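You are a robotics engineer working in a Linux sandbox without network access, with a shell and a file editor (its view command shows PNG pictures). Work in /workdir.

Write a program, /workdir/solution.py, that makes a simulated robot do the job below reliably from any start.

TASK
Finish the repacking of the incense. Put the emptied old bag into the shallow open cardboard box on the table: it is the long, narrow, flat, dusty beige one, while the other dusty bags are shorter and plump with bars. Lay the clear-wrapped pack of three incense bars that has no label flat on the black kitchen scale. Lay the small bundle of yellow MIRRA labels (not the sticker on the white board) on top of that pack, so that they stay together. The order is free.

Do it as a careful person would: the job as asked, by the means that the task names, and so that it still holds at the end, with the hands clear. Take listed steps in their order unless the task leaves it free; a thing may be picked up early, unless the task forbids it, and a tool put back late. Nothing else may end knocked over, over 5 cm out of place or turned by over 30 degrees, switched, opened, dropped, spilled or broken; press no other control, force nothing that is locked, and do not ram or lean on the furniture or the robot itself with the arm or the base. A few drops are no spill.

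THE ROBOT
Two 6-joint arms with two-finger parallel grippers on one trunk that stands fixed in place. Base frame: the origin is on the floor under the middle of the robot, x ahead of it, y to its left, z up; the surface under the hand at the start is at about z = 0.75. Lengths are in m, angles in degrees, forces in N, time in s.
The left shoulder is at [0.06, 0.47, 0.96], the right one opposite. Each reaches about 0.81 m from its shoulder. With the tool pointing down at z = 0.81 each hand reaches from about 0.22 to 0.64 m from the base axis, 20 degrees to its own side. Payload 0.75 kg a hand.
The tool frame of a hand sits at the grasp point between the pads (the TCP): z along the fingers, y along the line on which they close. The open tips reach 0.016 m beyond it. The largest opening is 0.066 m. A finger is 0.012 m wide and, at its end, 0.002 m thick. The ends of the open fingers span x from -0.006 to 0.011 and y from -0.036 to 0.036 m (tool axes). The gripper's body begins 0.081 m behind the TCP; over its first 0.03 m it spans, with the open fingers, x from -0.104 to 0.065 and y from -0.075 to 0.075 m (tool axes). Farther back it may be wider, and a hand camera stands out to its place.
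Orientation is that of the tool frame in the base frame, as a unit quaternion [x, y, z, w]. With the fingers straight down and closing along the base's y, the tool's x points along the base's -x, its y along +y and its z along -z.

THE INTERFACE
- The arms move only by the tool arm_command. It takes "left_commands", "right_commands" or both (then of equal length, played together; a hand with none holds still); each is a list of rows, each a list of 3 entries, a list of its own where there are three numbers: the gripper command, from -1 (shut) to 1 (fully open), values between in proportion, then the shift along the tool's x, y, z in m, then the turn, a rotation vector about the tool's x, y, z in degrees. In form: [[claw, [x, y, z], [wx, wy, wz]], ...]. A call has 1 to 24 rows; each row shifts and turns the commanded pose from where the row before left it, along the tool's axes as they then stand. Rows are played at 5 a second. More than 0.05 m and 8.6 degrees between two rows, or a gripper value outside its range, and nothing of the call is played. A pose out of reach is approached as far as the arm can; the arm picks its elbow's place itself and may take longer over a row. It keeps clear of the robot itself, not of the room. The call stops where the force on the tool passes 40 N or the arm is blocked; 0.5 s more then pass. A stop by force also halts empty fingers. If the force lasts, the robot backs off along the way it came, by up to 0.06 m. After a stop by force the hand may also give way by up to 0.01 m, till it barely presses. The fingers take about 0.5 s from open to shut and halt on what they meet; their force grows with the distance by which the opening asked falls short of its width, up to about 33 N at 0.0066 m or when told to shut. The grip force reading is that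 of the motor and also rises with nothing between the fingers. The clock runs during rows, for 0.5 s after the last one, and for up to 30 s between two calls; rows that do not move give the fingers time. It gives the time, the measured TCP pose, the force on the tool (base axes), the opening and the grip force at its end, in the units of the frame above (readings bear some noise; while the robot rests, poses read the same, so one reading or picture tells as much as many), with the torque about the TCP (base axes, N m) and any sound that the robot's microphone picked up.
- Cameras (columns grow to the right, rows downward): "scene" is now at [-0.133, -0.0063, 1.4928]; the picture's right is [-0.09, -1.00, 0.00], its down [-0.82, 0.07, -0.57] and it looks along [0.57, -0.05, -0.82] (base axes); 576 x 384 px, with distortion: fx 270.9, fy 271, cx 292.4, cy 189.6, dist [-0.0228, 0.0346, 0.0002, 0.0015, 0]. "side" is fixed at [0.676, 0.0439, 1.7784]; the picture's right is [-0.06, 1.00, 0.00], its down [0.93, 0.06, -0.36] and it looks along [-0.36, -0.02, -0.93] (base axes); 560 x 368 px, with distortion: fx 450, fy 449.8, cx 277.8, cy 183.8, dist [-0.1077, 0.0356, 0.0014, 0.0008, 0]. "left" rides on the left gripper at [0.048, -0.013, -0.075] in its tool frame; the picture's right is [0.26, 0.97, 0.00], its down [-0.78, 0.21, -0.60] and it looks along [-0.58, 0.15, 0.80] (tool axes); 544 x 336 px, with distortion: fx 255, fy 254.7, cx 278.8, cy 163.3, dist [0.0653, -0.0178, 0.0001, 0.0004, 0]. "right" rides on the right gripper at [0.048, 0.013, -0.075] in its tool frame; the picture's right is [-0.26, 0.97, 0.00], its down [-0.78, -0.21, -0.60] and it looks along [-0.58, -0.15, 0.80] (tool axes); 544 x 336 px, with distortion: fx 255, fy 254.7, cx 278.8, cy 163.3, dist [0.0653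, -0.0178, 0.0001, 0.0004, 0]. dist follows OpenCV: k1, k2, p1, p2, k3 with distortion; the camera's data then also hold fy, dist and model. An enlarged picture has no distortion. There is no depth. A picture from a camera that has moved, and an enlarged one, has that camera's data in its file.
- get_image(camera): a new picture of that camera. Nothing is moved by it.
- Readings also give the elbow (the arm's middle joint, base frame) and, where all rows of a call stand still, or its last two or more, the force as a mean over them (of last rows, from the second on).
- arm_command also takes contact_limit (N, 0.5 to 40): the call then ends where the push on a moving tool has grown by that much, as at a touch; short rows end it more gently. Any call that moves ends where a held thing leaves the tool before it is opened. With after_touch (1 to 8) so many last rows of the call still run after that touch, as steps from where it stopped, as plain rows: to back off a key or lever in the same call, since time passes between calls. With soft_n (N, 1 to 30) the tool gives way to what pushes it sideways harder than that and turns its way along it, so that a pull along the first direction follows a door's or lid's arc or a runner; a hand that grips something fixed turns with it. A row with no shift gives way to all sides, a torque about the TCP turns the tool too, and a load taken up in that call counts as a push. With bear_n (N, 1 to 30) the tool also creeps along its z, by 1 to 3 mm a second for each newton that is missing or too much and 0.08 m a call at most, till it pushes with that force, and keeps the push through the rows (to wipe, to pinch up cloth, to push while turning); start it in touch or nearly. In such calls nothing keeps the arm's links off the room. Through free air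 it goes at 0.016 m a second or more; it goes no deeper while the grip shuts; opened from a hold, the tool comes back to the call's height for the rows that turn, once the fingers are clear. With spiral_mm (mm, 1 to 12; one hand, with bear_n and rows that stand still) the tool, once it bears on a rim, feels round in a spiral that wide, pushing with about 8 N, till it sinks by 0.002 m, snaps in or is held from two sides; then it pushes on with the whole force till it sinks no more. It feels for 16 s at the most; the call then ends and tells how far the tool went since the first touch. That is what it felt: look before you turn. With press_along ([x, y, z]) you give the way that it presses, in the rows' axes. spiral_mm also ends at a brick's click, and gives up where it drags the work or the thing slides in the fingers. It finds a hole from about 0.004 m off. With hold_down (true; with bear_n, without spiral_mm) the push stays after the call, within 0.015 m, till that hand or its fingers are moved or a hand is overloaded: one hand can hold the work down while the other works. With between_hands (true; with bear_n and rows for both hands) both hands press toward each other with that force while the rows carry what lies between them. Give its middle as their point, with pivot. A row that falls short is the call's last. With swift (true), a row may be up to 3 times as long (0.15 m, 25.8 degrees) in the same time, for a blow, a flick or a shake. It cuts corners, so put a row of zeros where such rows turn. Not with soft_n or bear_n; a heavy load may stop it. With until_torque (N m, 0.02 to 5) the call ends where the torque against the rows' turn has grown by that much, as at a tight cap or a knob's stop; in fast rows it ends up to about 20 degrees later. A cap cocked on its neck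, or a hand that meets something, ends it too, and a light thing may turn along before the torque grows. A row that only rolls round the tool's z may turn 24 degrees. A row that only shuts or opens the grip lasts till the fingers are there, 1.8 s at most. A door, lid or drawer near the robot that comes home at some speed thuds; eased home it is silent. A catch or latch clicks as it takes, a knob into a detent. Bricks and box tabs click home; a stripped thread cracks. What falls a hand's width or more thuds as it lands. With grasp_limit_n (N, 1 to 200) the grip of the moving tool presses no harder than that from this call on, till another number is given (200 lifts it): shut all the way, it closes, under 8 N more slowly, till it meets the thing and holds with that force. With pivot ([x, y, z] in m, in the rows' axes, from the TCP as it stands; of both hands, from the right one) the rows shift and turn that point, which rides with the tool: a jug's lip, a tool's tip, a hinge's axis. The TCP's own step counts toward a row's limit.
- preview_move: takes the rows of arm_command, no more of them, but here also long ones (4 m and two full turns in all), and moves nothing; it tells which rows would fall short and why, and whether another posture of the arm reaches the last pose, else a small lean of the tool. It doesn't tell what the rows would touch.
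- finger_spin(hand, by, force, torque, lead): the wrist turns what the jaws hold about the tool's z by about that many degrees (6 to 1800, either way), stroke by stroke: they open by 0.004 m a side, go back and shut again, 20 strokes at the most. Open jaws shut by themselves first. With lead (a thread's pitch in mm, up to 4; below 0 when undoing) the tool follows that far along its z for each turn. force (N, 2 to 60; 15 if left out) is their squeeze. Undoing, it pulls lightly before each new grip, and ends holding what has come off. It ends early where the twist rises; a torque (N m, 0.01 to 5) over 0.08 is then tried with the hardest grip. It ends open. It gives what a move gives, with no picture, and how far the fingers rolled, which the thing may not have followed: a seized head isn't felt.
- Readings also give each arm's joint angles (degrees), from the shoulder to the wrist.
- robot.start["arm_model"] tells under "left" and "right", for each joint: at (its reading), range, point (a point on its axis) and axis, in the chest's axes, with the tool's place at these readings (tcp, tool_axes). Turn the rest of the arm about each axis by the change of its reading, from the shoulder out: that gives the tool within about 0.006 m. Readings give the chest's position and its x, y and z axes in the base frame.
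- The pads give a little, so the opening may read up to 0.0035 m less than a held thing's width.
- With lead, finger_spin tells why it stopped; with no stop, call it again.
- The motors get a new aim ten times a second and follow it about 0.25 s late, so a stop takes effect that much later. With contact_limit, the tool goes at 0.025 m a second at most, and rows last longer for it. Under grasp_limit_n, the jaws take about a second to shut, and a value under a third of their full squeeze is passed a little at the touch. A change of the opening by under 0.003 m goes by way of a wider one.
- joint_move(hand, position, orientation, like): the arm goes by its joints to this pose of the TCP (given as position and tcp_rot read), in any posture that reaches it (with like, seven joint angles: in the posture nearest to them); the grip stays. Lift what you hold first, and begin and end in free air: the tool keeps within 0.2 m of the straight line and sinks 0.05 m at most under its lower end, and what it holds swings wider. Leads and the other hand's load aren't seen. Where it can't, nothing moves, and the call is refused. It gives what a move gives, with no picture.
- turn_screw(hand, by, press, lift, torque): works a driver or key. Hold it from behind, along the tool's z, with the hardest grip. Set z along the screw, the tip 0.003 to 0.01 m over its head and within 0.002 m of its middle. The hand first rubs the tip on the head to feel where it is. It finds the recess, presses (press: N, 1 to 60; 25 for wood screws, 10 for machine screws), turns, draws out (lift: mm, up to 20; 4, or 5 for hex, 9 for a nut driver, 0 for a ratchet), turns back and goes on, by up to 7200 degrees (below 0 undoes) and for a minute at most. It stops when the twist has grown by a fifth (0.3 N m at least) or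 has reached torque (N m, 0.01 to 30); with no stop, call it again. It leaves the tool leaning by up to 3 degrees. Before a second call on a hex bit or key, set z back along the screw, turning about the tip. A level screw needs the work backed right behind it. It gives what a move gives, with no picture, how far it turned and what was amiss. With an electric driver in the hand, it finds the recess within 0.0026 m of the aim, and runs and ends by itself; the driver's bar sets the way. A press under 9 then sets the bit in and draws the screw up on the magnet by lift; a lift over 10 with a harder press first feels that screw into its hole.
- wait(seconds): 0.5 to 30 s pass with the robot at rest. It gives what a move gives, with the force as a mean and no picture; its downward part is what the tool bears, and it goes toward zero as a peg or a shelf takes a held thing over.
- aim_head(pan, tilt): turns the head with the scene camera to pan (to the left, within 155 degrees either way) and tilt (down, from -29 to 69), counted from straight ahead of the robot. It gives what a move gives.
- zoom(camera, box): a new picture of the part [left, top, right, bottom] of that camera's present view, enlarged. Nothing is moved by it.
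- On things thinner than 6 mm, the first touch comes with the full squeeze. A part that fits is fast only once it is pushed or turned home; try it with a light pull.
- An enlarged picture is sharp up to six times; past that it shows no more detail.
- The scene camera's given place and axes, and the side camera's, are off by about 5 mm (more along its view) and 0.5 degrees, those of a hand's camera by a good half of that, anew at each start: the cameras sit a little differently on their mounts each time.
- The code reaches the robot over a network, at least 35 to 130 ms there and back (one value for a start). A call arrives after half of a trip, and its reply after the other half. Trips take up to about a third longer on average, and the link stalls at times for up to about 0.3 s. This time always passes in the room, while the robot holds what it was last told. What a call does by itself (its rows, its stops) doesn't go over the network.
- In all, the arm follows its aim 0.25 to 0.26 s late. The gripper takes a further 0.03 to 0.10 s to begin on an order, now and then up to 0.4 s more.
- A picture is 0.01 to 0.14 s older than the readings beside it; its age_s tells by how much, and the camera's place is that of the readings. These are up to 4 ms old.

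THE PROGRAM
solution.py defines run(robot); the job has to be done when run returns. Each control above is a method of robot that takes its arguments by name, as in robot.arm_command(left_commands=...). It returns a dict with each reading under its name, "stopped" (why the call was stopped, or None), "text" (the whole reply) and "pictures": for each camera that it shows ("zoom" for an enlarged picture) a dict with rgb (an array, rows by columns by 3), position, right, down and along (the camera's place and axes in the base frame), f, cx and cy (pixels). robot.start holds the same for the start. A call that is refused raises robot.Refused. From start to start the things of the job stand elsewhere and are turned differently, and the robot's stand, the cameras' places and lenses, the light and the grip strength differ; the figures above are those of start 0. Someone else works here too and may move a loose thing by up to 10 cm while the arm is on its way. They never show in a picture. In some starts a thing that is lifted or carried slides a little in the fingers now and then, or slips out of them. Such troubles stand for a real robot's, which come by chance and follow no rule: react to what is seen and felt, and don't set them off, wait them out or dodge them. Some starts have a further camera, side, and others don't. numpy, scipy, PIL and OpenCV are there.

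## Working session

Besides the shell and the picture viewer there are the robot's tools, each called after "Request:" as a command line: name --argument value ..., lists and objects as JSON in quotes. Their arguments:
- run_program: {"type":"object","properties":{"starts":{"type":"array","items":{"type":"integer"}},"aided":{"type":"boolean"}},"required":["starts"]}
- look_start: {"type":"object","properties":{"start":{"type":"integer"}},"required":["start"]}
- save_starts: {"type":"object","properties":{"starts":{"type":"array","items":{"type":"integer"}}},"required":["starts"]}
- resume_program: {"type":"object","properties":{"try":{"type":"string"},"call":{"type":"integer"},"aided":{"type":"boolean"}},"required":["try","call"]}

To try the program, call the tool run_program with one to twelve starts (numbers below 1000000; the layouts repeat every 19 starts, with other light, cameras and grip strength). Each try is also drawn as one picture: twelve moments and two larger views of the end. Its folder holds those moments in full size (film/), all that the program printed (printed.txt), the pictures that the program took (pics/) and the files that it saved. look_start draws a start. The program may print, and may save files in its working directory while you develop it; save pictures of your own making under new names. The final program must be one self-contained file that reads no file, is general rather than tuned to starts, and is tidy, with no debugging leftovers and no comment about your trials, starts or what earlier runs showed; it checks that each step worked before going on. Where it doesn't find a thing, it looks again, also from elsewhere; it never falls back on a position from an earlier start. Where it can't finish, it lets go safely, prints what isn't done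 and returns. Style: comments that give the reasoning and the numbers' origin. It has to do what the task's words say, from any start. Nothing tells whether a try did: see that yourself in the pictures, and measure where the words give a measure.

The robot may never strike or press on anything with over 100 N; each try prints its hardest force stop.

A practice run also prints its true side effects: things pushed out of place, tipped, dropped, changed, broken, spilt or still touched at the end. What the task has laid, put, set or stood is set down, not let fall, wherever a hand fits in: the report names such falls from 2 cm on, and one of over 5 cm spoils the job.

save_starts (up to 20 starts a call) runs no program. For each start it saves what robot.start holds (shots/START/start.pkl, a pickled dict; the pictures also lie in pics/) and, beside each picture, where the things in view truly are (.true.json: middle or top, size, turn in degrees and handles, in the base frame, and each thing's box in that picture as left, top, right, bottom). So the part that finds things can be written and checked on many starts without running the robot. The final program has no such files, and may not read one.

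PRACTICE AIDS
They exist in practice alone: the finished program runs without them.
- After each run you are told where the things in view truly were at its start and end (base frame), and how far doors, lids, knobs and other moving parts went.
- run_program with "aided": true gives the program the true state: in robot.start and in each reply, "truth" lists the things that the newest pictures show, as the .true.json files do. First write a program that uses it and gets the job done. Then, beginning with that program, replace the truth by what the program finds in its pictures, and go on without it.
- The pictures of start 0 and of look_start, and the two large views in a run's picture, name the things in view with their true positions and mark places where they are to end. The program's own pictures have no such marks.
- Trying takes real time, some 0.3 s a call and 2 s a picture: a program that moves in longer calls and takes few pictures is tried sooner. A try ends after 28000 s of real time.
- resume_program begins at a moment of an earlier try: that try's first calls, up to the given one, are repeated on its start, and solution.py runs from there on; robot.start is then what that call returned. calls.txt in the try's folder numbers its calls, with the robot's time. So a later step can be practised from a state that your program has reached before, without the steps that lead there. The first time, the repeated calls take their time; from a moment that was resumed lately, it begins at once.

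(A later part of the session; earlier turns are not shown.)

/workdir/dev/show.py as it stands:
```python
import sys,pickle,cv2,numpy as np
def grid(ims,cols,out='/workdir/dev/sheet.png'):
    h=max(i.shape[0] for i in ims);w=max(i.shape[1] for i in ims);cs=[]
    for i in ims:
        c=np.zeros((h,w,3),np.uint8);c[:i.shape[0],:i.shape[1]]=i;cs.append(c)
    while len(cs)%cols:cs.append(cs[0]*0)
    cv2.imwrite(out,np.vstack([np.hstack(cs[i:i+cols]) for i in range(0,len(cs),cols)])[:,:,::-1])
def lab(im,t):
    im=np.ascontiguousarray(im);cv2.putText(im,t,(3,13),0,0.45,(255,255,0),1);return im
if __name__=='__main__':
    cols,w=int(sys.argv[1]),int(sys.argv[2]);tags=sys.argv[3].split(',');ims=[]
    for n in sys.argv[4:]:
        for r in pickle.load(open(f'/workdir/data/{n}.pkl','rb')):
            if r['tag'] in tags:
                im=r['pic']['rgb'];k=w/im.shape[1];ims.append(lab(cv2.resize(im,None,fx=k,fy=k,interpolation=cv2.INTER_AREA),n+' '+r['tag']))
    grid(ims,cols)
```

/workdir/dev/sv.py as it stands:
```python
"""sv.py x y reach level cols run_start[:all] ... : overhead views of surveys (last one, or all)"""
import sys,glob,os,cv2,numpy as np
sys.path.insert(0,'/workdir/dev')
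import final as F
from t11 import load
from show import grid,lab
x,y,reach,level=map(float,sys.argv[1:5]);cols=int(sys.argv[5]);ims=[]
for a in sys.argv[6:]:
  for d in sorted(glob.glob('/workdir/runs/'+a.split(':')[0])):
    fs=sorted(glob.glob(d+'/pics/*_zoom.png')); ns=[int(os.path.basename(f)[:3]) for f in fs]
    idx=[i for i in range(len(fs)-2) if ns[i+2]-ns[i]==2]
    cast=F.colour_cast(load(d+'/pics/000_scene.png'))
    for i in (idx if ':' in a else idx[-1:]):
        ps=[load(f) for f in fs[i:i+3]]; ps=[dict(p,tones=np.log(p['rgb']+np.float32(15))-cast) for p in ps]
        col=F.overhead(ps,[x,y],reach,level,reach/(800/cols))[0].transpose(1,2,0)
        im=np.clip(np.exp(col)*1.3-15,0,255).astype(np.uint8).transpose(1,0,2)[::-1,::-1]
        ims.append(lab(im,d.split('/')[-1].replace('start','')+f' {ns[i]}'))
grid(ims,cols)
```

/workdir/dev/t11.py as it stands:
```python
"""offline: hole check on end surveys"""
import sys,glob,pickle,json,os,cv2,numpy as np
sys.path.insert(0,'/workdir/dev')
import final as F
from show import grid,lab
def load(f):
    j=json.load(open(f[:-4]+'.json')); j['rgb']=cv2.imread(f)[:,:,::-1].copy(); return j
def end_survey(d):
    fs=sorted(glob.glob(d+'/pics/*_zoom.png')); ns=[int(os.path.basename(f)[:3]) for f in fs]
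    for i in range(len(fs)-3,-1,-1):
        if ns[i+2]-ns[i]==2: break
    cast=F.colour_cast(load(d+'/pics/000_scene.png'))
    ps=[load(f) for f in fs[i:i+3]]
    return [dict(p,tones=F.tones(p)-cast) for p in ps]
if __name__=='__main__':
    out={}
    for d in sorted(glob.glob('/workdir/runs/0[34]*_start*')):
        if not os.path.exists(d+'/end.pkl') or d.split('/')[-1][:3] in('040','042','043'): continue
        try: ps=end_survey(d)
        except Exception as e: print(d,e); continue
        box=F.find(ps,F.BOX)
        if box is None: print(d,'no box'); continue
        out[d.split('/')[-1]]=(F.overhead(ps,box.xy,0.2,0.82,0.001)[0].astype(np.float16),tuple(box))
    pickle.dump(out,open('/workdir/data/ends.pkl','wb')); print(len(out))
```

Request:
run_program --starts '[306,307,308,309,310,316]'

```text
start 306: the program ran to its end; ended at 94 s after 70 calls; force stops 1, the hardest at 40 N; side effects: none; picture: runs/061_start306/film.png
truly, at the start (base frame, m): empty dusty bag middle [0.504, 0.066, 0.756]; order box top [0.418, 0.226, 0.756], turned -89.0 degrees; unlabelled incense pack middle [0.474, -0.092, 0.756], turned -91.0 degrees; kitchen scale pan top [0.468, -0.3, 0.768], turned -90.0 degrees; bundle of mirra labels middle [0.502, 0.008, 0.755], turned -103.0 degrees; open order box middle [0.418, 0.226, 0.787], turned -89.0 degrees; label slip middle [0.479, 0.065, 0.751], its own corners [[0.455, 0.074, 0.751], [0.456, 0.053, 0.751], [0.504, 0.057, 0.751], [0.502, 0.077, 0.751]], 100% lying open; kitchen scale tare button middle [0.364, -0.355, 0.769], slid to -0.0 (shut 0.0, open 0.002); kitchen scale middle [0.45, -0.3, 0.759], turned -90.0 degrees; packing tape roll middle [0.387, -0.471, 0.774], turned -90.0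 degrees; sealed bundle of cellophane bags middle [0.404, 0.421, 0.752], its own corners [[0.294, 0.518, 0.753], [0.262, 0.456, 0.753], [0.514, 0.324, 0.752], [0.547, 0.387, 0.753]], 100% lying open; new cellophane bag middle [0.399, 0.427, 0.755]
truly, at the end (base frame, m): empty dusty bag middle [0.322, 0.24, 0.779]; order box top [0.405, 0.231, 0.756], turned -88.0 degrees; unlabelled incense pack middle [0.468, -0.284, 0.774], turned -23.0 degrees; kitchen scale pan top [0.468, -0.3, 0.768], turned -90.0 degrees; bundle of mirra labels middle [0.464, -0.283, 0.785], turned -115.0 degrees; packing tape roll middle [0.387, -0.471, 0.774], turned -90.0 degrees; new cellophane bag middle [0.399, 0.428, 0.755]; kitchen scale tare button middle [0.364, -0.355, 0.769], slid to -0.0 (shut 0.0, open 0.002); sealed bundle of cellophane bags middle [0.404, 0.421, 0.752], its own corners [[0.294, 0.518, 0.753], [0.262, 0.456, 0.753], [0.514, 0.324, 0.752], [0.547, 0.386, 0.753]], 100% lying open; crumpled empty bag middle [0.398, 0.552, 0.762]; crumpled empty bag middle [0.459, 0.482, 0.757]; kitchen scale middle [0.45, -0.3, 0.759], turned -90.0 degrees; open order box middle [0.405, 0.231, 0.787], turned -88.0 degrees; mobile phone middle [0.525, -0.565, 0.754], turned -82.0 degrees; dusty pino bag middle [0.448, 0.213, 0.764]; label slip middle [0.302, 0.17, 0.767], its own corners [[0.302, 0.146, 0.757], [0.311, 0.148, 0.776], [0.302, 0.195, 0.776], [0.293, 0.193, 0.757]], 58% lying open
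truly, parts that move: kitchen scale tare button slides from 0 (shut) to 2 (open) mm: -0 at the start, -0 to -0 on the way, -0 at the end
All three steps are done.
Out of place: the full bag that clung to the empty one has been dragged along.

start 307: the program ran to its end; ended at 93 s after 68 calls; force stops 1, the hardest at 40 N; side effects: none; picture: runs/061_start307/film.png
truly, at the start (base frame, m): empty dusty bag middle [0.504, 0.067, 0.756]; order box top [0.418, 0.226, 0.756], turned -89.0 degrees; unlabelled incense pack middle [0.358, -0.106, 0.756], turned 160.0 degrees; kitchen scale pan top [0.468, -0.3, 0.768], turned -90.0 degrees; bundle of mirra labels middle [0.52, -0.014, 0.755], turned -54.0 degrees; open order box middle [0.418, 0.226, 0.787], turned -89.0 degrees; label slip middle [0.479, 0.065, 0.751], its own corners [[0.455, 0.074, 0.751], [0.456, 0.053, 0.751], [0.504, 0.057, 0.751], [0.502, 0.078, 0.751]], 100% lying open; kitchen scale middle [0.45, -0.3, 0.759], turned -90.0 degrees; kitchen scale tare button middle [0.364, -0.355, 0.769], slid to -0.0 (shut 0.0, open 0.002); sealed bundle of cellophane bags middle [0.404, 0.421, 0.752], its own corners [[0.294, 0.518, 0.753], [0.261, 0.456, 0.753], [0.514, 0.325, 0.752], [0.547, 0.387, 0.753]], 100% lying open; new cellophane bag middle [0.399, 0.427, 0.755]; packing tape roll middle [0.387, -0.471, 0.774], turned -90.0 degrees; pino incense bar middle [0.69, 0.055, 0.756], turned -82.0 degrees; pino incense bar middle [0.695, 0.04, 0.756], turned -82.0 degrees
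truly, at the end (base frame, m): empty dusty bag middle [0.347, 0.268, 0.776]; order box top [0.414, 0.231, 0.756], turned -87.0 degrees; unlabelled incense pack middle [0.45, -0.295, 0.774], turned 151.0 degrees; kitchen scale pan top [0.468, -0.3, 0.768], turned -90.0 degrees; bundle of mirra labels middle [0.446, -0.301, 0.785], turned -28.0 degrees; packing tape roll middle [0.387, -0.471, 0.774], turned -90.0 degrees; kitchen scale tare button middle [0.364, -0.355, 0.769], slid to -0.0 (shut 0.0, open 0.002); new cellophane bag middle [0.399, 0.428, 0.755]; sealed bundle of cellophane bags middle [0.404, 0.421, 0.752], its own corners [[0.294, 0.518, 0.753], [0.261, 0.456, 0.753], [0.514, 0.325, 0.752], [0.547, 0.387, 0.753]], 100% lying open; crumpled empty bag middle [0.398, 0.553, 0.762]; crumpled empty bag middle [0.459, 0.482, 0.757]; kitchen scale middle [0.45, -0.3, 0.759], turned -90.0 degrees; label slip middle [0.361, 0.232, 0.76], its own corners [[0.386, 0.226, 0.758], [0.374, 0.21, 0.763], [0.335, 0.239, 0.762], [0.348, 0.255, 0.758]], 100% lying open; open order box middle [0.414, 0.23, 0.787], turned -87.0 degrees; dusty pino bag middle [0.447, 0.24, 0.772]; pino incense bar middle [0.458, 0.235, 0.772], turned 45.0 degrees
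truly, parts that move: kitchen scale tare button slides from 0 (shut) to 2 (open) mm: -0 at the start, -0 to -0 on the way, -0 at the end
All three steps are done.
Out of place: the full bag that clung to the empty one has been dragged along.

start 308: the program ran to its end; ended at 89 s after 75 calls; force stops 0; side effects: none; picture: runs/061_start308/film.png
truly, at the start (base frame, m): empty dusty bag middle [0.504, 0.067, 0.756]; order box top [0.418, 0.226, 0.756], turned -89.0 degrees; unlabelled incense pack middle [0.351, -0.067, 0.756], turned 65.0 degrees; kitchen scale pan top [0.468, -0.3, 0.768], turned -90.0 degrees; bundle of mirra labels middle [0.513, -0.093, 0.755], turned 91.0 degrees; kitchen scale middle [0.45, -0.3, 0.759], turned -90.0 degrees; kitchen scale tare button middle [0.364, -0.355, 0.769], slid to -0.0 (shut 0.0, open 0.002); open order box middle [0.418, 0.226, 0.787], turned -89.0 degrees; packing tape roll middle [0.387, -0.471, 0.774], turned -90.0 degrees; label slip middle [0.479, 0.065, 0.751], its own corners [[0.455, 0.074, 0.751], [0.456, 0.053, 0.751], [0.504, 0.057, 0.751], [0.502, 0.078, 0.751]], 100% lying open
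truly, at the end (base frame, m): empty dusty bag middle [0.339, 0.239, 0.776]; order box top [0.404, 0.232, 0.756], turned -87.0 degrees; unlabelled incense pack middle [0.478, -0.291, 0.774], turned 151.0 degrees; kitchen scale pan top [0.467, -0.3, 0.768], turned -90.0 degrees; bundle of mirra labels middle [0.468, -0.303, 0.785], turned 150.0 degrees; packing tape roll middle [0.387, -0.471, 0.774], turned -90.0 degrees; kitchen scale tare button middle [0.363, -0.355, 0.769], slid to -0.0 (shut 0.0, open 0.002); new cellophane bag middle [0.399, 0.429, 0.755]; sealed bundle of cellophane bags middle [0.404, 0.421, 0.752], its own corners [[0.294, 0.518, 0.753], [0.261, 0.456, 0.753], [0.514, 0.325, 0.752], [0.547, 0.387, 0.753]], 100% lying open; crumpled empty bag middle [0.398, 0.553, 0.762]; crumpled empty bag middle [0.459, 0.482, 0.757]; kitchen scale middle [0.449, -0.3, 0.759], turned -90.0 degrees; open order box middle [0.404, 0.231, 0.787], turned -87.0 degrees; pino incense bar middle [0.451, 0.233, 0.763], turned 43.0 degrees; mobile phone middle [0.525, -0.565, 0.754], turned -82.0 degrees; dusty pino bag middle [0.447, 0.221, 0.764]
truly, parts that move: kitchen scale tare button slides from 0 (shut) to 2 (open) mm: -0 at the start, -0 to -0 on the way, -0 at the end
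Trouble in laying the pack on the scale: someone has moved the pack
All three steps are done.
Out of place: the full bag that clung to the empty one has been dragged along.

start 309: the program ran to its end; ended at 95 s after 77 calls; force stops 0; side effects: none; picture: runs/061_start309/film.png
truly, at the start (base frame, m): empty dusty bag middle [0.504, 0.066, 0.756]; order box top [0.418, 0.226, 0.756], turned -89.0 degrees; unlabelled incense pack middle [0.36, -0.135, 0.756], turned 94.0 degrees; kitchen scale pan top [0.468, -0.3, 0.768], turned -90.0 degrees; bundle of mirra labels middle [0.626, -0.117, 0.755], turned -89.0 degrees; open order box middle [0.418, 0.226, 0.787], turned -89.0 degrees; label slip middle [0.479, 0.065, 0.751], its own corners [[0.455, 0.074, 0.751], [0.456, 0.053, 0.751], [0.504, 0.057, 0.751], [0.502, 0.077, 0.751]], 100% lying open; kitchen scale tare button middle [0.364, -0.355, 0.769], slid to -0.0 (shut 0.0, open 0.002); kitchen scale middle [0.45, -0.3, 0.759], turned -90.0 degrees; packing tape roll middle [0.387, -0.471, 0.774], turned -90.0 degrees
truly, at the end (base frame, m): empty dusty bag middle [0.359, 0.234, 0.778]; order box top [0.4, 0.234, 0.756], turned -86.0 degrees; unlabelled incense pack middle [0.469, -0.291, 0.774], turned 153.0 degrees; kitchen scale pan top [0.468, -0.3, 0.768], turned -90.0 degrees; bundle of mirra labels middle [0.475, -0.289, 0.785], turned -26.0 degrees; packing tape roll middle [0.387, -0.471, 0.774], turned -90.0 degrees; kitchen scale tare button middle [0.364, -0.355, 0.769], slid to -0.0 (shut 0.0, open 0.002); new cellophane bag middle [0.399, 0.43, 0.755]; sealed bundle of cellophane bags middle [0.404, 0.421, 0.752], its own corners [[0.294, 0.518,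 0.753], [0.262, 0.456, 0.753], [0.514, 0.325, 0.752], [0.547, 0.387, 0.753]], 100% lying open; crumpled empty bag middle [0.398, 0.552, 0.762]; crumpled empty bag middle [0.459, 0.482, 0.757]; kitchen scale middle [0.45, -0.3, 0.759], turned -90.0 degrees; open order box middle [0.4, 0.233, 0.787], turned -86.0 degrees; label slip middle [0.356, 0.213, 0.765], its own corners [[0.365, 0.189, 0.758], [0.378, 0.2, 0.771], [0.348, 0.237, 0.771], [0.335, 0.227, 0.759]], 95% lying open; pino incense bar middle [0.447, 0.23, 0.764], turned 81.0 degrees; mobile phone middle [0.525, -0.565, 0.754], turned -82.0 degrees
truly, parts that move: kitchen scale tare button slides from 0 (shut) to 2 (open) mm: -0 at the start, -0 to -0 on the way, -0 at the end
Trouble in laying the pack on the scale: the fingers closed to 0.0000, which is not the thing's width
All three steps are done.
Out of place: the full bag that clung to the empty one has been dragged along.

start 310: the program ran to its end; ended at 81 s after 63 calls; force stops 0; side effects: none; picture: runs/061_start310/film.png
truly, at the start (base frame, m): empty dusty bag middle [0.504, 0.066, 0.756]; order box top [0.418, 0.226, 0.756], turned -89.0 degrees; unlabelled incense pack middle [0.384, -0.078, 0.756], turned 66.0 degrees; kitchen scale pan top [0.468, -0.3, 0.768], turned -90.0 degrees; bundle of mirra labels middle [0.561, -0.073, 0.755], turned -55.0 degrees; open order box middle [0.418, 0.226, 0.787], turned -89.0 degrees; label slip middle [0.479, 0.065, 0.751], its own corners [[0.455, 0.074, 0.751], [0.456, 0.053, 0.751], [0.504, 0.057, 0.751], [0.502, 0.077, 0.751]], 100% lying open; kitchen scale tare button middle [0.364, -0.355, 0.769], slid to -0.0 (shut 0.0, open 0.002); kitchen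 scale middle [0.45, -0.3, 0.759], turned -90.0 degrees; sealed bundle of cellophane bags middle [0.404, 0.421, 0.752], its own corners [[0.294, 0.518, 0.753], [0.262, 0.456, 0.753], [0.514, 0.324, 0.752], [0.547, 0.387, 0.753]], 100% lying open; new cellophane bag middle [0.399, 0.427, 0.755]; pino incense bar middle [0.69, 0.055, 0.756], turned -82.0 degrees
truly, at the end (base frame, m): empty dusty bag middle [0.352, 0.243, 0.774]; order box top [0.388, 0.239, 0.757], turned -85.0 degrees; unlabelled incense pack middle [0.464, -0.29, 0.774], turned 149.0 degrees; kitchen scale pan top [0.468, -0.3, 0.768], turned -90.0 degrees; bundle of mirra labels middle [0.458, -0.301, 0.785], turned -32.0 degrees; packing tape roll middle [0.387, -0.471, 0.774], turned -90.0 degrees; kitchen scale tare button middle [0.364, -0.355, 0.769], slid to -0.0 (shut 0.0, open 0.002); new cellophane bag middle [0.395, 0.436, 0.755]; sealed bundle of cellophane bags middle [0.404, 0.421, 0.752], its own corners [[0.294, 0.518, 0.753], [0.262, 0.456, 0.753], [0.514, 0.325, 0.752], [0.547, 0.387, 0.753]], 100% lying open; crumpled empty bag middle [0.398, 0.552, 0.762]; crumpled empty bag middle [0.457, 0.483, 0.756]; open order box middle [0.388, 0.238, 0.788], turned -85.0 degrees; kitchen scale middle [0.45, -0.3, 0.759], turned -90.0 degrees; dusty pino bag middle [0.439, 0.237, 0.777]; pino incense bar middle [0.445, 0.24, 0.776], turned 44.0 degrees; mobile phone middle [0.525, -0.565, 0.754], turned -82.0 degrees
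truly, parts that move: kitchen scale tare button slides from 0 (shut) to 2 (open) mm: -0 at the start, -0 to -0 on the way, -0 at the end
All three steps are done.
Out of place: the full bag that clung to the empty one has been dragged along.

start 316: the program ran to its end; ended at 105 s after 83 calls; force stops 0; side effects: none; picture: runs/061_start316/film.png
truly, at the start (base frame, m): empty dusty bag middle [0.554, 0.216, 0.756]; order box top [0.468, 0.376, 0.756], turned -89.0 degrees; unlabelled incense pack middle [0.379, 0.015, 0.756], turned 69.0 degrees; kitchen scale pan top [0.518, -0.15, 0.768], turned -90.0 degrees; bundle of mirra labels middle [0.617, 0.122, 0.755], turned -101.0 degrees; open order box middle [0.468, 0.376, 0.787], turned -89.0 degrees; kitchen scale tare button middle [0.414, -0.205, 0.769], slid to -0.0 (shut 0.0, open 0.002); label slip middle [0.529, 0.215, 0.751], its own corners [[0.505, 0.224, 0.751], [0.506, 0.203, 0.751], [0.554, 0.207, 0.751], [0.553, 0.227, 0.751]], 100% lying open; kitchen scale middle [0.5, -0.15, 0.759], turned -90.0 degrees; packing tape roll middle [0.437, -0.321, 0.774], turned -90.0 degrees
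truly, at the end (base frame, m): empty dusty bag middle [0.405, 0.404, 0.778]; order box top [0.46, 0.381, 0.756], turned -88.0 degrees; unlabelled incense pack middle [0.517, -0.121, 0.774], turned 149.0 degrees; kitchen scale pan top [0.518, -0.15, 0.768], turned -90.0 degrees; bundle of mirra labels middle [0.511, -0.118, 0.785], turned -30.0 degrees; label slip middle [0.421, 0.358, 0.763], its own corners [[0.444, 0.347, 0.758], [0.432, 0.335, 0.77], [0.398, 0.369, 0.769], [0.41, 0.381, 0.757]], 98% lying open; open order box middle [0.46, 0.381, 0.787], turned -88.0 degrees; packing tape roll middle [0.437, -0.321, 0.774], turned -90.0 degrees; new cellophane bag middle [0.448, 0.579, 0.755]; dusty pino bag middle [0.501, 0.374, 0.764]; sealed bundle of cellophane bags middle [0.454, 0.571, 0.752], its own corners [[0.344, 0.668, 0.753], [0.312, 0.606, 0.753], [0.564, 0.475, 0.752], [0.597, 0.537, 0.753]], 100% lying open; pino incense bar middle [0.504, 0.383, 0.763], turned 43.0 degrees; new cellophane bag middle [0.488, -0.525, 0.75]; pino incense bar middle [0.512, 0.351, 0.762], turned 43.0 degrees; new cellophane bag middle [0.488, -0.605, 0.75]; pino label slip middle [0.537, 0.336, 0.756], its own corners [[0.509, 0.343, 0.756], [0.535, 0.365, 0.757], [0.565, 0.328, 0.756], [0.539, 0.306, 0.755]], 100% lying open
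truly, parts that move: kitchen scale tare button slides from 0 (shut) to 2 (open) mm: -0 at the start, -0 to -0 on the way, -0 at the end
All three steps are done.
Out of place: the full bag that clung to the empty one has been dragged along.
```

```bash
cd /workdir; python sv.py 0.52 0.12 0.30 0.757 3 '061_start*' 2>&1 | tail -3; ls dev; ls runs | tail -80
```

```text
python3.13: can't open file '/workdir/sv.py': [Errno 2] No such file or directory
brief.py
e1.py
e2.py
e3.py
e4.py
e5.py
e6.py
e7.py
ends.py
fake.py
feat.py
final.py
final_try.py
final_v1.py
final_v2.py
final_v3.py
final_v4.py
final_v5.py
final_v6.py
final_v7.py
gs.py
keep.sh
last.sh
lib0.py
list.py
m0.png
m1.py
m18.png
m2.py
m3.py
m4.py
m9.png
mk.sh
mos.py
ortho.py
pp.py
s1.png
s2.png
see.py
sheet.png
sheet.py
show.py
sv.py
t1.py
t10.py
t11.py
t12.py
t13.py
t14.py
t2.py
t3.py
t4.py
t5.py
t6.py
t7.py
t8.py
t9.py
var.py
var2.py
var3.py
wrap.py
x1.py
x2.py
x3.py
x4.py
x5.py
x6.py
x7.py
x8.py
x9.py
xlib.py
041_start110
041_start111
041_start120
041_start123
041_start129
041_start130
041_start149
042_start110
043_start110
044_start102
044_start107
044_start110
044_start111
044_start123
044_start129
044_start130
044_start149
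045_start205
045_start206
046_start107
046_start110
046_start111
046_start114
046_start115
046_start116
046_start117
046_start118
046_start119
046_start205
047_start110
047_start111
047_start120
047_start126
047_start129
047_start131
047_start149
047_start205
048_start120
049_start110
049_start111
049_start120
049_start126
049_start131
049_start205
050_start300
050_start301
051_start110
051_start131
052_start107
052_start300
052_start302
052_start303
052_start304
052_start305
053_start107
054_start107
055_start107
056_start107
057_start107
058_start107
059_start110
059_start111
059_start120
059_start131
059_start205
059_start300
059_start304
059_start305
060_start110
060_start111
060_start120
060_start126
060_start300
060_start304
061_start306
061_start307
061_start308
061_start309
061_start310
061_start316
```

View /workdir/dev/sheet.png

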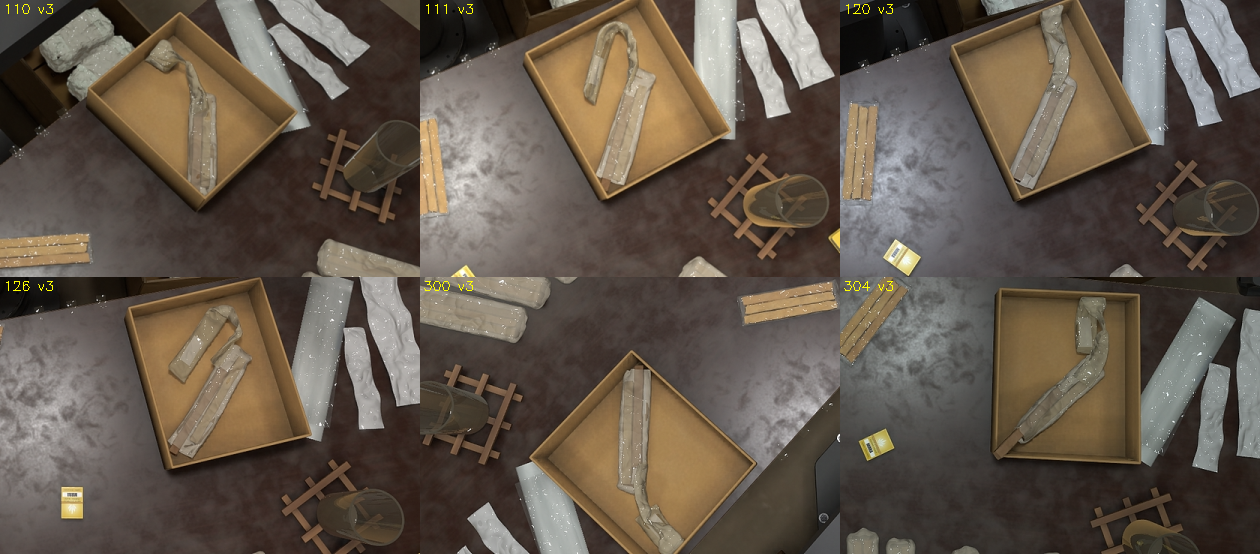

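View /workdir/runs/061_start307/film.png

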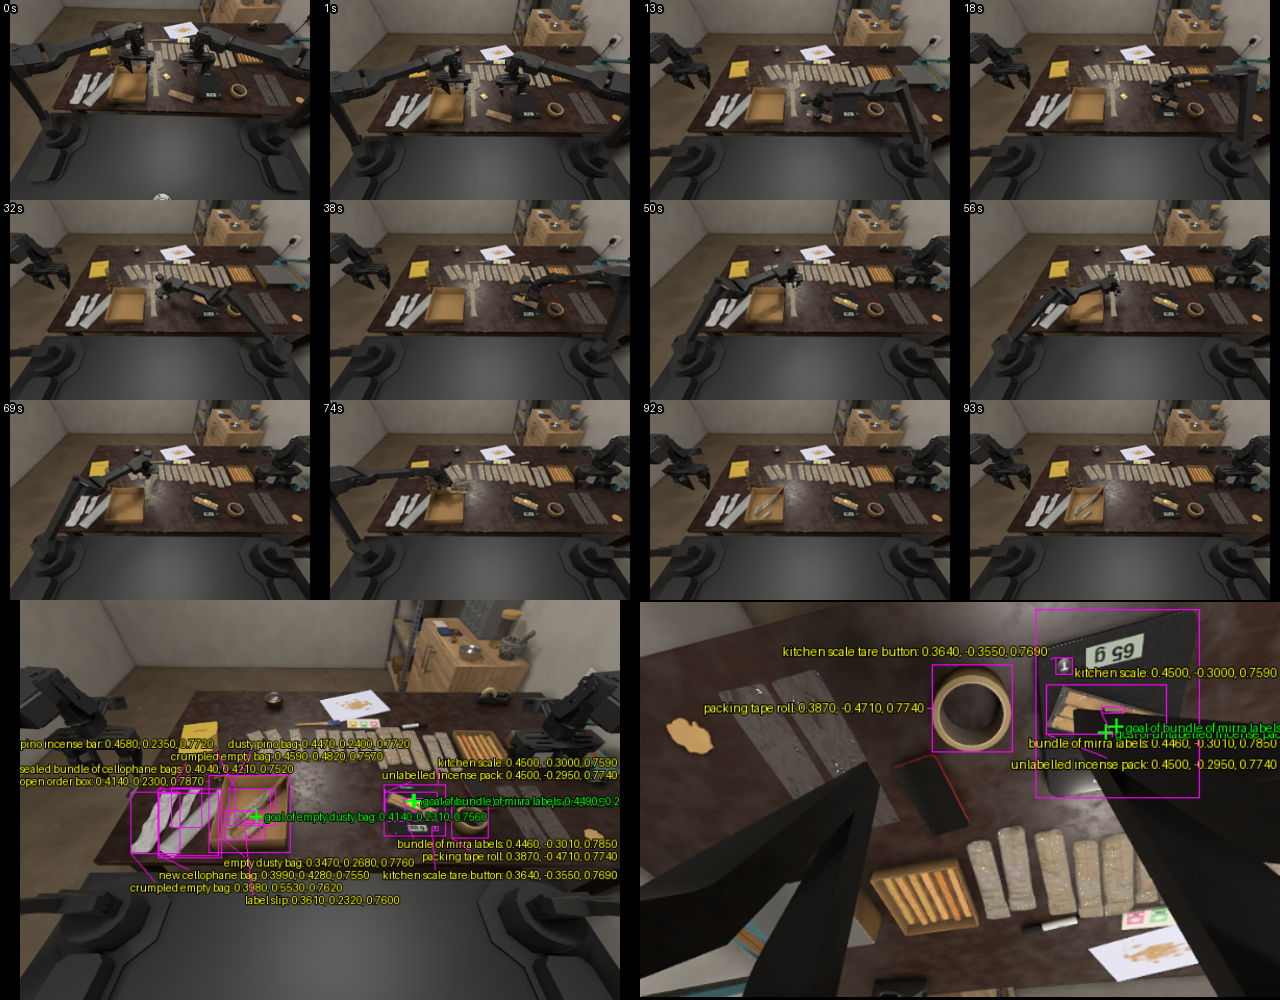

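```bash
cd /workdir/dev; python sv.py 0.52 0.12 0.30 0.757 3 '061_start*' 2>&1 | tail -3; cat sv.py; cat xlib.py | head -80; for f in x?.py e?.py; do echo "== $f"; head -12 $f | cut -c1-160; done
```

```text
"""sv.py x y reach level cols run_start[:all] ... : overhead views of surveys (last one, or all)"""
import sys,glob,os,cv2,numpy as np
sys.path.insert(0,'/workdir/dev')
import final as F
from t11 import load
from show import grid,lab
x,y,reach,level=map(float,sys.argv[1:5]);cols=int(sys.argv[5]);ims=[]
for a in sys.argv[6:]:
  for d in sorted(glob.glob('/workdir/runs/'+a.split(':')[0])):
    fs=sorted(glob.glob(d+'/pics/*_zoom.png')); ns=[int(os.path.basename(f)[:3]) for f in fs]
    idx=[i for i in range(len(fs)-2) if ns[i+2]-ns[i]==2]
    cast=F.colour_cast(load(d+'/pics/000_scene.png'))
    for i in (idx if ':' in a else idx[-1:]):
        ps=[load(f) for f in fs[i:i+3]]; ps=[dict(p,tones=np.log(p['rgb']+np.float32(15))-cast) for p in ps]
        col=F.overhead(ps,[x,y],reach,level,reach/(800/cols))[0].transpose(1,2,0)
        im=np.clip(np.exp(col)*1.3-15,0,255).astype(np.uint8).transpose(1,0,2)[::-1,::-1]
        ims.append(lab(im,d.split('/')[-1].replace('start','')+f' {ns[i]}'))
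grid(ims,cols)

def truth(robot, eyes, P):
    r = zoom_at(robot, 'scene', eyes.head, P, 700)
    T = {t['name']: t for t in r['truth']}
    for n in ('empty dusty bag', 'dusty pino bag'):
        if n in T: log('    ', n, T[n]['centre'], T[n]['corners'])
    return T
def closeup(robot, cam, P, f):
    pic = robot.get_image(camera=cam)['pictures'][cam]
    return zoom_at(robot, cam, pic, P, f)
def safe(*hands):
    try: play(*hands)
    except Trouble as t: log('STOP', str(t)[:90])
== x1.py

def run(robot):
    job = Job(robot); L, R = job.left, job.right
    park(L, R); job.survey()
    bag = job.locate(BAG)
    T = truth(robot, job.eyes, [*bag.xy, 0.75])
    c = np.array(T['empty dusty bag']['centre'][:2]); hook = c + [0.094, -0.013]
    hover(L, hook - [0.03, 0], TABLE, 0, L.least_tilt(hook - [0.03, 0], 0.78, 0), 0.035)
    closeup(robot, 'left', [*hook, 0.756], 700)
    L.to(L.aim + 0.06 * UP)
    grip, err = job.pinch_bag(bag, 0.02)
    L.tips_to(grip, 0.80, L.heading, L.tilt); safe(L)
== x2.py

def run(robot):
    L, R = Hand(robot, 'left'), Hand(robot, 'right'); L.claw = R.claw = -1.0
    class E: head = robot.get_image(camera='scene')['pictures']['scene']
    def go(hand, d, step=0.01):
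        n = int(np.ceil(np.linalg.norm(d) / step))
        for _ in range(n):
            hand.rows.append([-1.0, (hand.aim_axes.T @ np.array(d) / n).tolist(), [0, 0, 0]])
        hand.aim = hand.aim + d
    def state(tag):
        r = robot.wait(seconds=0.5)
        log(tag, 'R', r['right_position'], r['right_contact_force'], r['right_finger_gap'], 'L', r['left_position'], r['left_contact_force'], r['left_finger_gap
== x3.py

def run(robot):
    L = Hand(robot, 'left'); L.claw = -1
    log(robot.start['text'][:900].replace('\n', ' | '))
    log(robot.start['arm_model']['left'] if 'arm_model' in robot.start else '')
    L.tips_to(np.array([0.476, 0.237]), 0.815, -34, 18, step=0.028)
    log(robot.preview_move(left_commands=L.rows)['text'][:700])
    r = robot.arm_command(left_commands=L.rows); log(r['text'][:900].replace('\n', ' | '))
== x4.py

def run(robot):
    L = Hand(robot, 'left'); L.set_gap(0.054)
    def go(tag, **k):
        r = robot.arm_command(left_commands=L.rows, **k); L.rows = []
        log(tag, r['time'], r['left_position'], (1000*(np.array(r['left_position'])-L.aim)).round(0), r['left_contact_force'], r['left_finger_gap'], r['left_gra
        _read(L, r)
        if r['stopped']: L.rebase()
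    L.aim = L.aim - 0.0163 * UP
    L.to(L.aim + 0.018 * UP); go('ease')
    for g in (0.005, 0.001):
        L.set_gap(g); L.stay(2); go('gap %.3f' % g)
== x5.py

def settle(hand, z):
    """from above to the reading z"""
    hand.to(np.append(hand.aim[:2], z + 0.036), rows=2); hand.stay(1)
    hand.to(np.append(hand.aim[:2], z - 0.004), rows=4); play(hand)
    for _ in range(5):
        if hand.place[2] < z + 0.0007: break
        hand.to(hand.aim - max(hand.place[2] - z, 0.0012) * UP); play(hand)
    hand.to(np.append(hand.aim[:2], hand.place[2] + 0.003))

def run(robot):
    k = int(os.getcwd().split('start')[-1])
== x6.py

def run(robot):
    L = Hand(robot, 'left'); L.claw = -1.0
    def go(tag, **k):
        r = robot.arm_command(left_commands=L.rows, **k); L.rows = []
        log(tag, r['time'], r['left_position'], (1000*(np.array(r['left_position'])-L.aim)).round(0), r['left_contact_force'], r['left_finger_gap'], r['left_gra
        _read(L, r)
        if r['stopped']: L.rebase()
    def wait(tag):
        for _ in range(3):
            r = robot.wait(seconds=0.5); log(tag, r['time'], r['left_position'], r['left_contact_force'], r['left_finger_gap'], r['left_grasp_force'], r['right_
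    wait('w')
== x7.py

def run(robot):
    L = Hand(robot, 'left'); L.claw = -1.0
    def go(tag, **k):
        while L.rows:
            rows, L.rows = L.rows[:12], L.rows[12:]
            r = robot.arm_command(left_commands=rows, **k)
            log(tag, r['time'], r['left_position'], r['left_contact_force'], r['left_finger_gap'], r['left_joint angles'], (r['stopped'] or '')[:30])
            _read(L, r)
            if r['stopped']: L.rebase(); L.rows = []; return False
        return True
    n = 0
== x8.py

def run(robot):
    L = Hand(robot, 'left')
    def go(tag, **k):
        r = robot.arm_command(left_commands=L.rows, **k); L.rows = []
        T = {t['name']: t for t in robot.get_image(camera='scene')['truth']}
        e = T.get('empty dusty bag', {})
        log(tag, r['time'], r['left_position'], (1000*(np.array(r['left_position'])-L.aim)).round(0), r['left_contact_force'], r['left_finger_gap'], r['left_gra
        _read(L, r)
        if r['stopped']: L.rebase()
        return not r['stopped']
    for g in (0.0, 0.001, 0.002, 0.003, 0.004, 0.006):
== x9.py

def run(robot):
    L = Hand(robot, 'left')
    def go(tag):
        r = robot.arm_command(left_commands=L.rows); L.rows = []; _read(L, r)
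        t = r['text']; k = t.find('out of reach')
        log(tag, L.place, L.joints, t[k:k+190].replace('\n', ' | ') if k >= 0 else '')
        if k >= 0: L.rebase()
    L.stay(3); go('open')
    L.to(L.aim, L.heading - 25); go('turn-')
    L.to(L.aim + 0.05 * UP); go('up')
    L.to(L.aim + 0.05 * UP); go('up')
== e1.py
def run(robot):
    L=Arm(robot,'left');Rr=Arm(robot,'right')
    Rr.go([0.28,-0.4,1.1],rot(0))
    robot.aim_head(pan=10,tilt=50)
    sc=robot.get_image(camera='scene')['pictures']['scene'];sd=robot.start['pictures']['side']
    b=T(robot.start,'empty dusty bag');c=np.array(b['centre']);box=np.array(T(robot.start,'order box')['top'])
    c[1]-=0.002
    hd=4
    L.grip=0.75
    L.go([c[0],c[1],0.88],rot(hd,5))
    L.go([c[0],c[1],0.80],step=0.02)
    L.go([c[0],c[1],0.775],step=0.005)
== e2.py
def run(robot):
    L=Arm(robot,'left');Rr=Arm(robot,'right')
    Rr.go([0.28,-0.4,1.1],rot(0))
    robot.aim_head(pan=10,tilt=50)
    sc=robot.get_image(camera='scene')['pictures']['scene'];sd=robot.start['pictures']['side']
    b=T(robot.start,'empty dusty bag');c=np.array(b['centre']);box=np.array(T(robot.start,'order box')['top'])
    g=c+[-0.10,-0.008,0]
    hd=4
    L.grip=0.75
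    L.go([g[0],g[1],0.88],rot(hd,0))
    L.go([g[0],g[1],0.785],step=0.02)
    touch(L)
== e3.py
def run(robot):
    L=Arm(robot,'left');Rr=Arm(robot,'right')
    both(robot,L,Rr,[0.30,0.45,1.08],rot(0),[0.30,-0.45,1.08],rot(0),9)
    sc,tr=survey(robot);sd=robot.start['pictures']['side']
    lab=T(tr,'bundle of mirra labels')['centre']
    V={0.474:1,0.502:2,0.52:3,0.513:4}[lab[0]]
    c=np.array(T(tr,'empty dusty bag')['centre']);c[2]=0.75
    hook=c+[0.116,0.009,0]
    def look(tag):
        print(tag)
        r=zoom_at(robot,'scene',sc,hook,5);rep(r,['empty dusty bag','dusty pino bag'])
        r=zoom_at(robot,'side',sd,hook,3.5);robot.get_image(camera='left')
== e4.py
def run(robot):
    L=Arm(robot,'left');Rr=Arm(robot,'right')
    both(robot,L,Rr,[0.30,0.45,1.08],rot(0),[0.30,-0.45,1.08],rot(0),9)
    sc,tr=survey(robot);sd=robot.start['pictures']['side']
    lab=T(tr,'bundle of mirra labels')['centre']
    V={(0.626,-0.117):'side',(0.561,-0.073):'fwd',(0.545,-0.071):'jerk',(0.46,0.035):'pinch2',(0.622,-0.085):'pinch2',(0.544,-0.059):'drag2',(0.457,-0.076):'pus
       (0.617,0.122):'spread',(0.59,-0.117):'jerkup',(0.584,-0.116):'spread',(0.638,-0.105):'drag2',(0.63,-0.118):'jerkside'}[tuple(lab[:2])]
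    print(V)
    c=np.array(T(tr,'empty dusty bag')['centre']);c[2]=0.75
    hook=c+[0.116,0.009,0]
    def look(tag,h='left'):
        print(tag)
== e5.py
def rad(h,p):
    d=np.array(p)-SH[h];return np.degrees(np.arctan2(d[1],d[0]))
def pinch(A,p,g=-1,**kw):
    rows=A.rows(p+[0,0,0.012],A.cR,step=0.05)+A.rows(p-[0,0,0.013],A.cR,n=2)+A.rows(A.cp,A.cR,n=1)+A.rows(p+[0,0,0.004],A.cR,n=1)
    A.send(rows,'land');print('   nominal z',p[2].round(4),'got',A.p[2])
    A.jaw(g,1,**kw)
def run(robot):
    L=Arm(robot,'left');Rr=Arm(robot,'right')
    sc=robot.start['pictures']['scene'];sd=robot.start['pictures']['side'];tr=robot.start
    lab=T(tr,'bundle of mirra labels')['centre']
    V={(0.626,-0.117):'Ax',(0.561,-0.073):'Aup',(0.545,-0.071):'P1',(0.622,-0.085):'P2',(0.544,-0.059):'P3',(0.457,-0.076):'S8',
       (0.59,-0.117):'S4',(0.626,-0.227):'S14',(0.619,-0.182):'Afwd'}[tuple(lab[:2])]
== e6.py
def run(robot):
    L=Arm(robot,'left');Rr=Arm(robot,'right')
    sc=robot.start['pictures']['scene'];sd=robot.start['pictures']['side'];tr=robot.start
    key=round(robot.start['left_position'][1],4)
    VS={0.068:(0.014,'y'),0.061:(0.014,'up'),0.0572:(0.03,'twist'),0.1078:(0.05,'y'),0.0641:(0.05,'twist'),0.0776:(0.05,'up'),0.1126:(0.08,'twist'),0.0894:(0.01
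    s,V=VS[min(VS,key=lambda k:abs(k-key))];print(s,V)
    c=np.array(T(tr,'empty dusty bag')['centre']);c[2]=0.75
    def pino(P):
        for cam,pic,k in(('side',sd,4),('scene',sc,6),('side',sd,2.5),('scene',sc,3)):
            r=zoom_at(robot,cam,pic,P,k);t=T(r,'dusty pino bag')
            if t:break
        rep(r,['empty dusty bag','dusty pino bag']);b=T(r,'empty dusty bag')
== e7.py
def ht(R):
    y=R[:,1];h=np.degrees(np.arctan2(-y[0],y[1]));d=np.array([np.cos(np.radians(h)),np.sin(np.radians(h)),0])
    return h,np.degrees(np.arctan2(R[:,2]@d,-R[2,2]))
def glide(A,p,h,a):
    h0,a0=ht(A.cR);p0=A.cp.copy();p=np.array(p,float)
    n=int(max(1,np.ceil(np.linalg.norm(p-p0)/0.045),np.ceil(np.hypot(h-h0,a-a0)/7.5)));rows=[]
    for i in range(1,n+1):rows+=A.rows(p0+(p-p0)*i/n,rot(h0+(h-h0)*i/n,a0+(a-a0)*i/n),turn=8.5,step=0.049)
    r=A.send(rows,'glide')
    if r['stopped']:print(r['text']);raise SystemExit
def run(robot):
    L=Arm(robot,'left');Rr=Arm(robot,'right')
    sc=robot.get_image(camera='scene')['pictures']['scene']
```

View /workdir/dev/sheet.png

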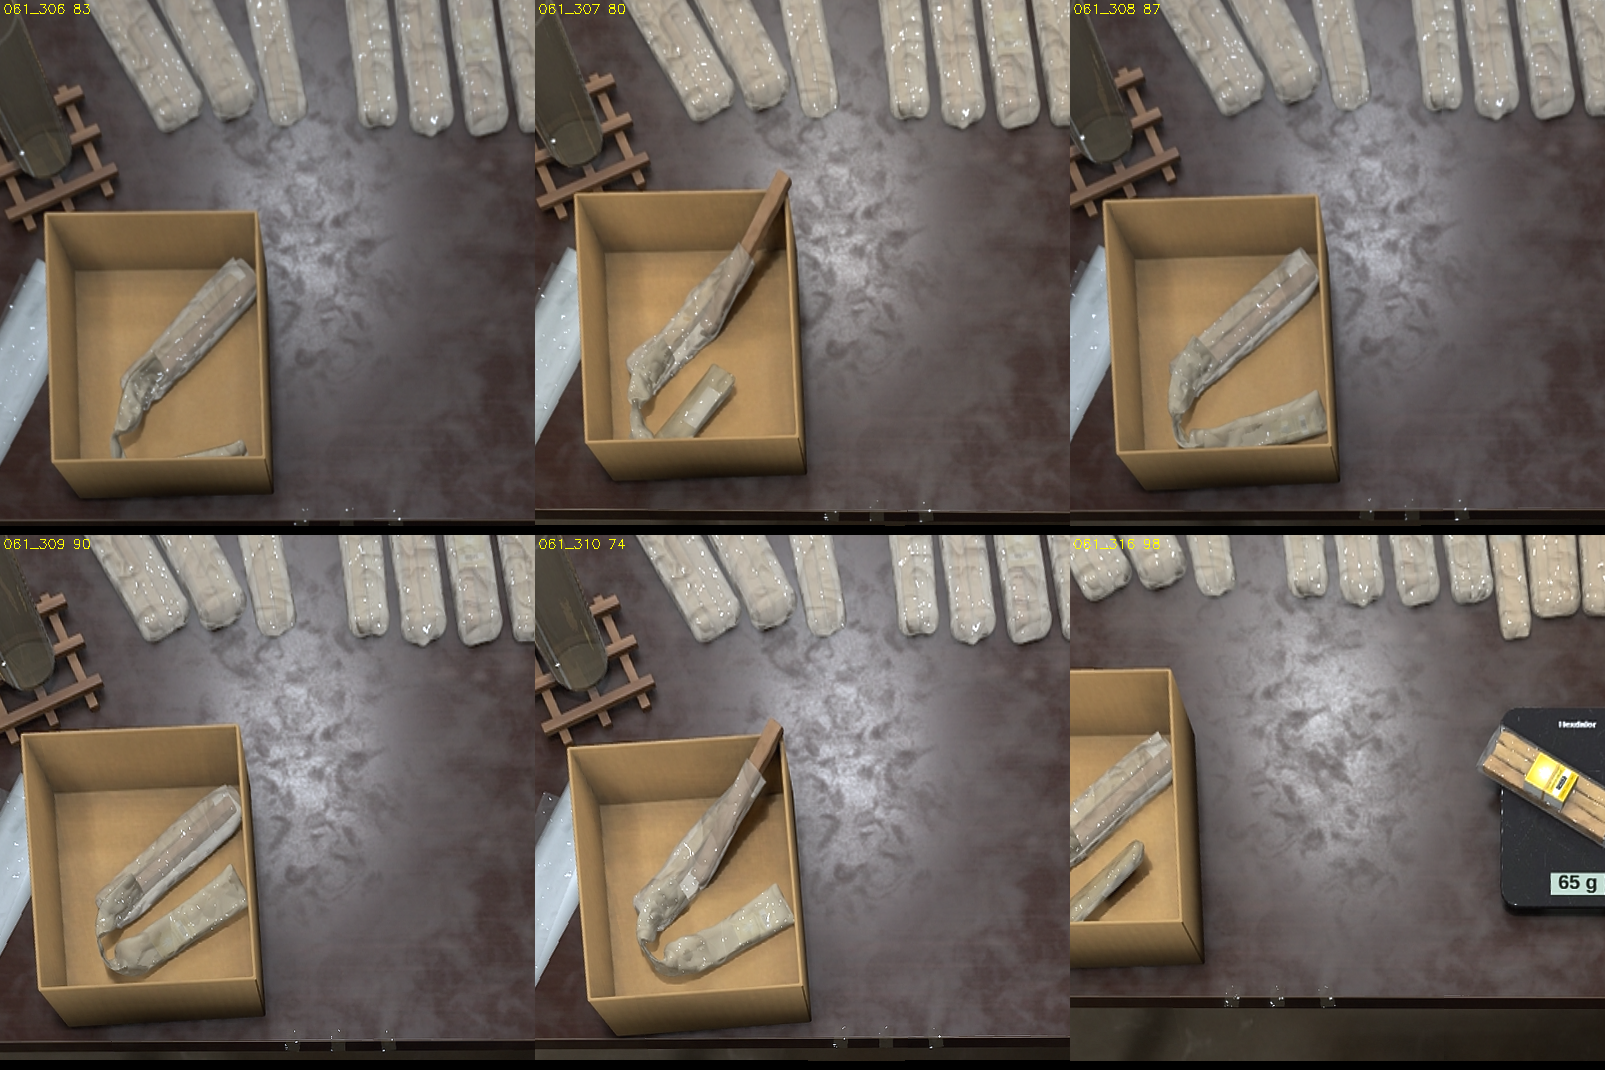

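```bash
cd /workdir; ls runs | cut -c1-3 | uniq -c | head -40 | tr '\n' ';'; echo; cat dev/x1.py dev/x2.py | cut -c1-220; grep -l " R \[" runs/*/printed.txt | head
```

```text
      1 002;      1 003;      1 004;      1 005;      4 006;     12 007;      9 008;      8 010;      1 011;     12 013;     12 014;     12 015;      1 016;      1 017;      1 018;     12 019;      2 020;      4 021;     12 022;      1 023;      1 024;      9 025;      1 026;      8 027;      1 028;      8 029;      1 030;      1 031;      1 032;      8 033;      1 034;      1 035;      1 036;      1 037;      8 038;      6 039;      6 040;      8 041;      1 042;      1 043;

def run(robot):
    job = Job(robot); L, R = job.left, job.right
    park(L, R); job.survey()
    bag = job.locate(BAG)
    T = truth(robot, job.eyes, [*bag.xy, 0.75])
    c = np.array(T['empty dusty bag']['centre'][:2]); hook = c + [0.094, -0.013]
    hover(L, hook - [0.03, 0], TABLE, 0, L.least_tilt(hook - [0.03, 0], 0.78, 0), 0.035)
    closeup(robot, 'left', [*hook, 0.756], 700)
    L.to(L.aim + 0.06 * UP)
    grip, err = job.pinch_bag(bag, 0.02)
    L.tips_to(grip, 0.80, L.heading, L.tilt); safe(L)
    L.tips_to(grip - [0.10, 0.01], 0.83, L.heading, L.tilt, step=0.03); safe(L)
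    T = truth(robot, job.eyes, [*grip, 0.78])
    cs = np.array(T['dusty pino bag']['corners']); near = cs[np.argsort(cs[:, 0])[:2]]; h = near[near[:, 1].argmax()]
    log('hook', h)
    for heading, tilt, d, z in ((70, 35, 0.035, 0.0), (50, 45, 0.035, -0.03)):
        R.tips_to(h[:2] - (d + 0.08) * unit(heading), 0.92, heading, tilt)
        R.tips_to(h[:2] - (d + 0.02) * unit(heading), max(h[2] + z + 0.01, 0.785), heading, tilt); safe(R)
        closeup(robot, 'right', h, 900)
    if 'side' in robot.start['pictures']: closeup(robot, 'side', h, 2600)
    closeup(robot, 'scene', h, 1600)

def run(robot):
    L, R = Hand(robot, 'left'), Hand(robot, 'right'); L.claw = R.claw = -1.0
    class E: head = robot.get_image(camera='scene')['pictures']['scene']
    def go(hand, d, step=0.01):
        n = int(np.ceil(np.linalg.norm(d) / step))
        for _ in range(n):
            hand.rows.append([-1.0, (hand.aim_axes.T @ np.array(d) / n).tolist(), [0, 0, 0]])
        hand.aim = hand.aim + d
    def state(tag):
        r = robot.wait(seconds=0.5)
        log(tag, 'R', r['right_position'], r['right_contact_force'], r['right_finger_gap'], 'L', r['left_position'], r['left_contact_force'], r['left_finger_gap'])
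    state('start')
    truth(robot, E, [0.45, 0.05, 0.76])
    go(R, [0.02, -0.07, 0.09], 0.03); safe(R); state('up')
    d = np.array([-0.75, -0.4, 0.53])
    for k in range(7):
        go(R, 0.015 * d, 0.005); safe(R); state(f'pull{k}')
        for w in ([0, 0.03, 0.025], [0, -0.06, -0.04], [0, 0.03, 0.015]):
            if k >= 3: go(R, w, 0.02)
        if k >= 3:
            safe(R); state('wiggled'); truth(robot, E, [0.42, 0.03, 0.78])
    robot.wait(seconds=5); state('held'); truth(robot, E, [0.42, 0.03, 0.78])
```

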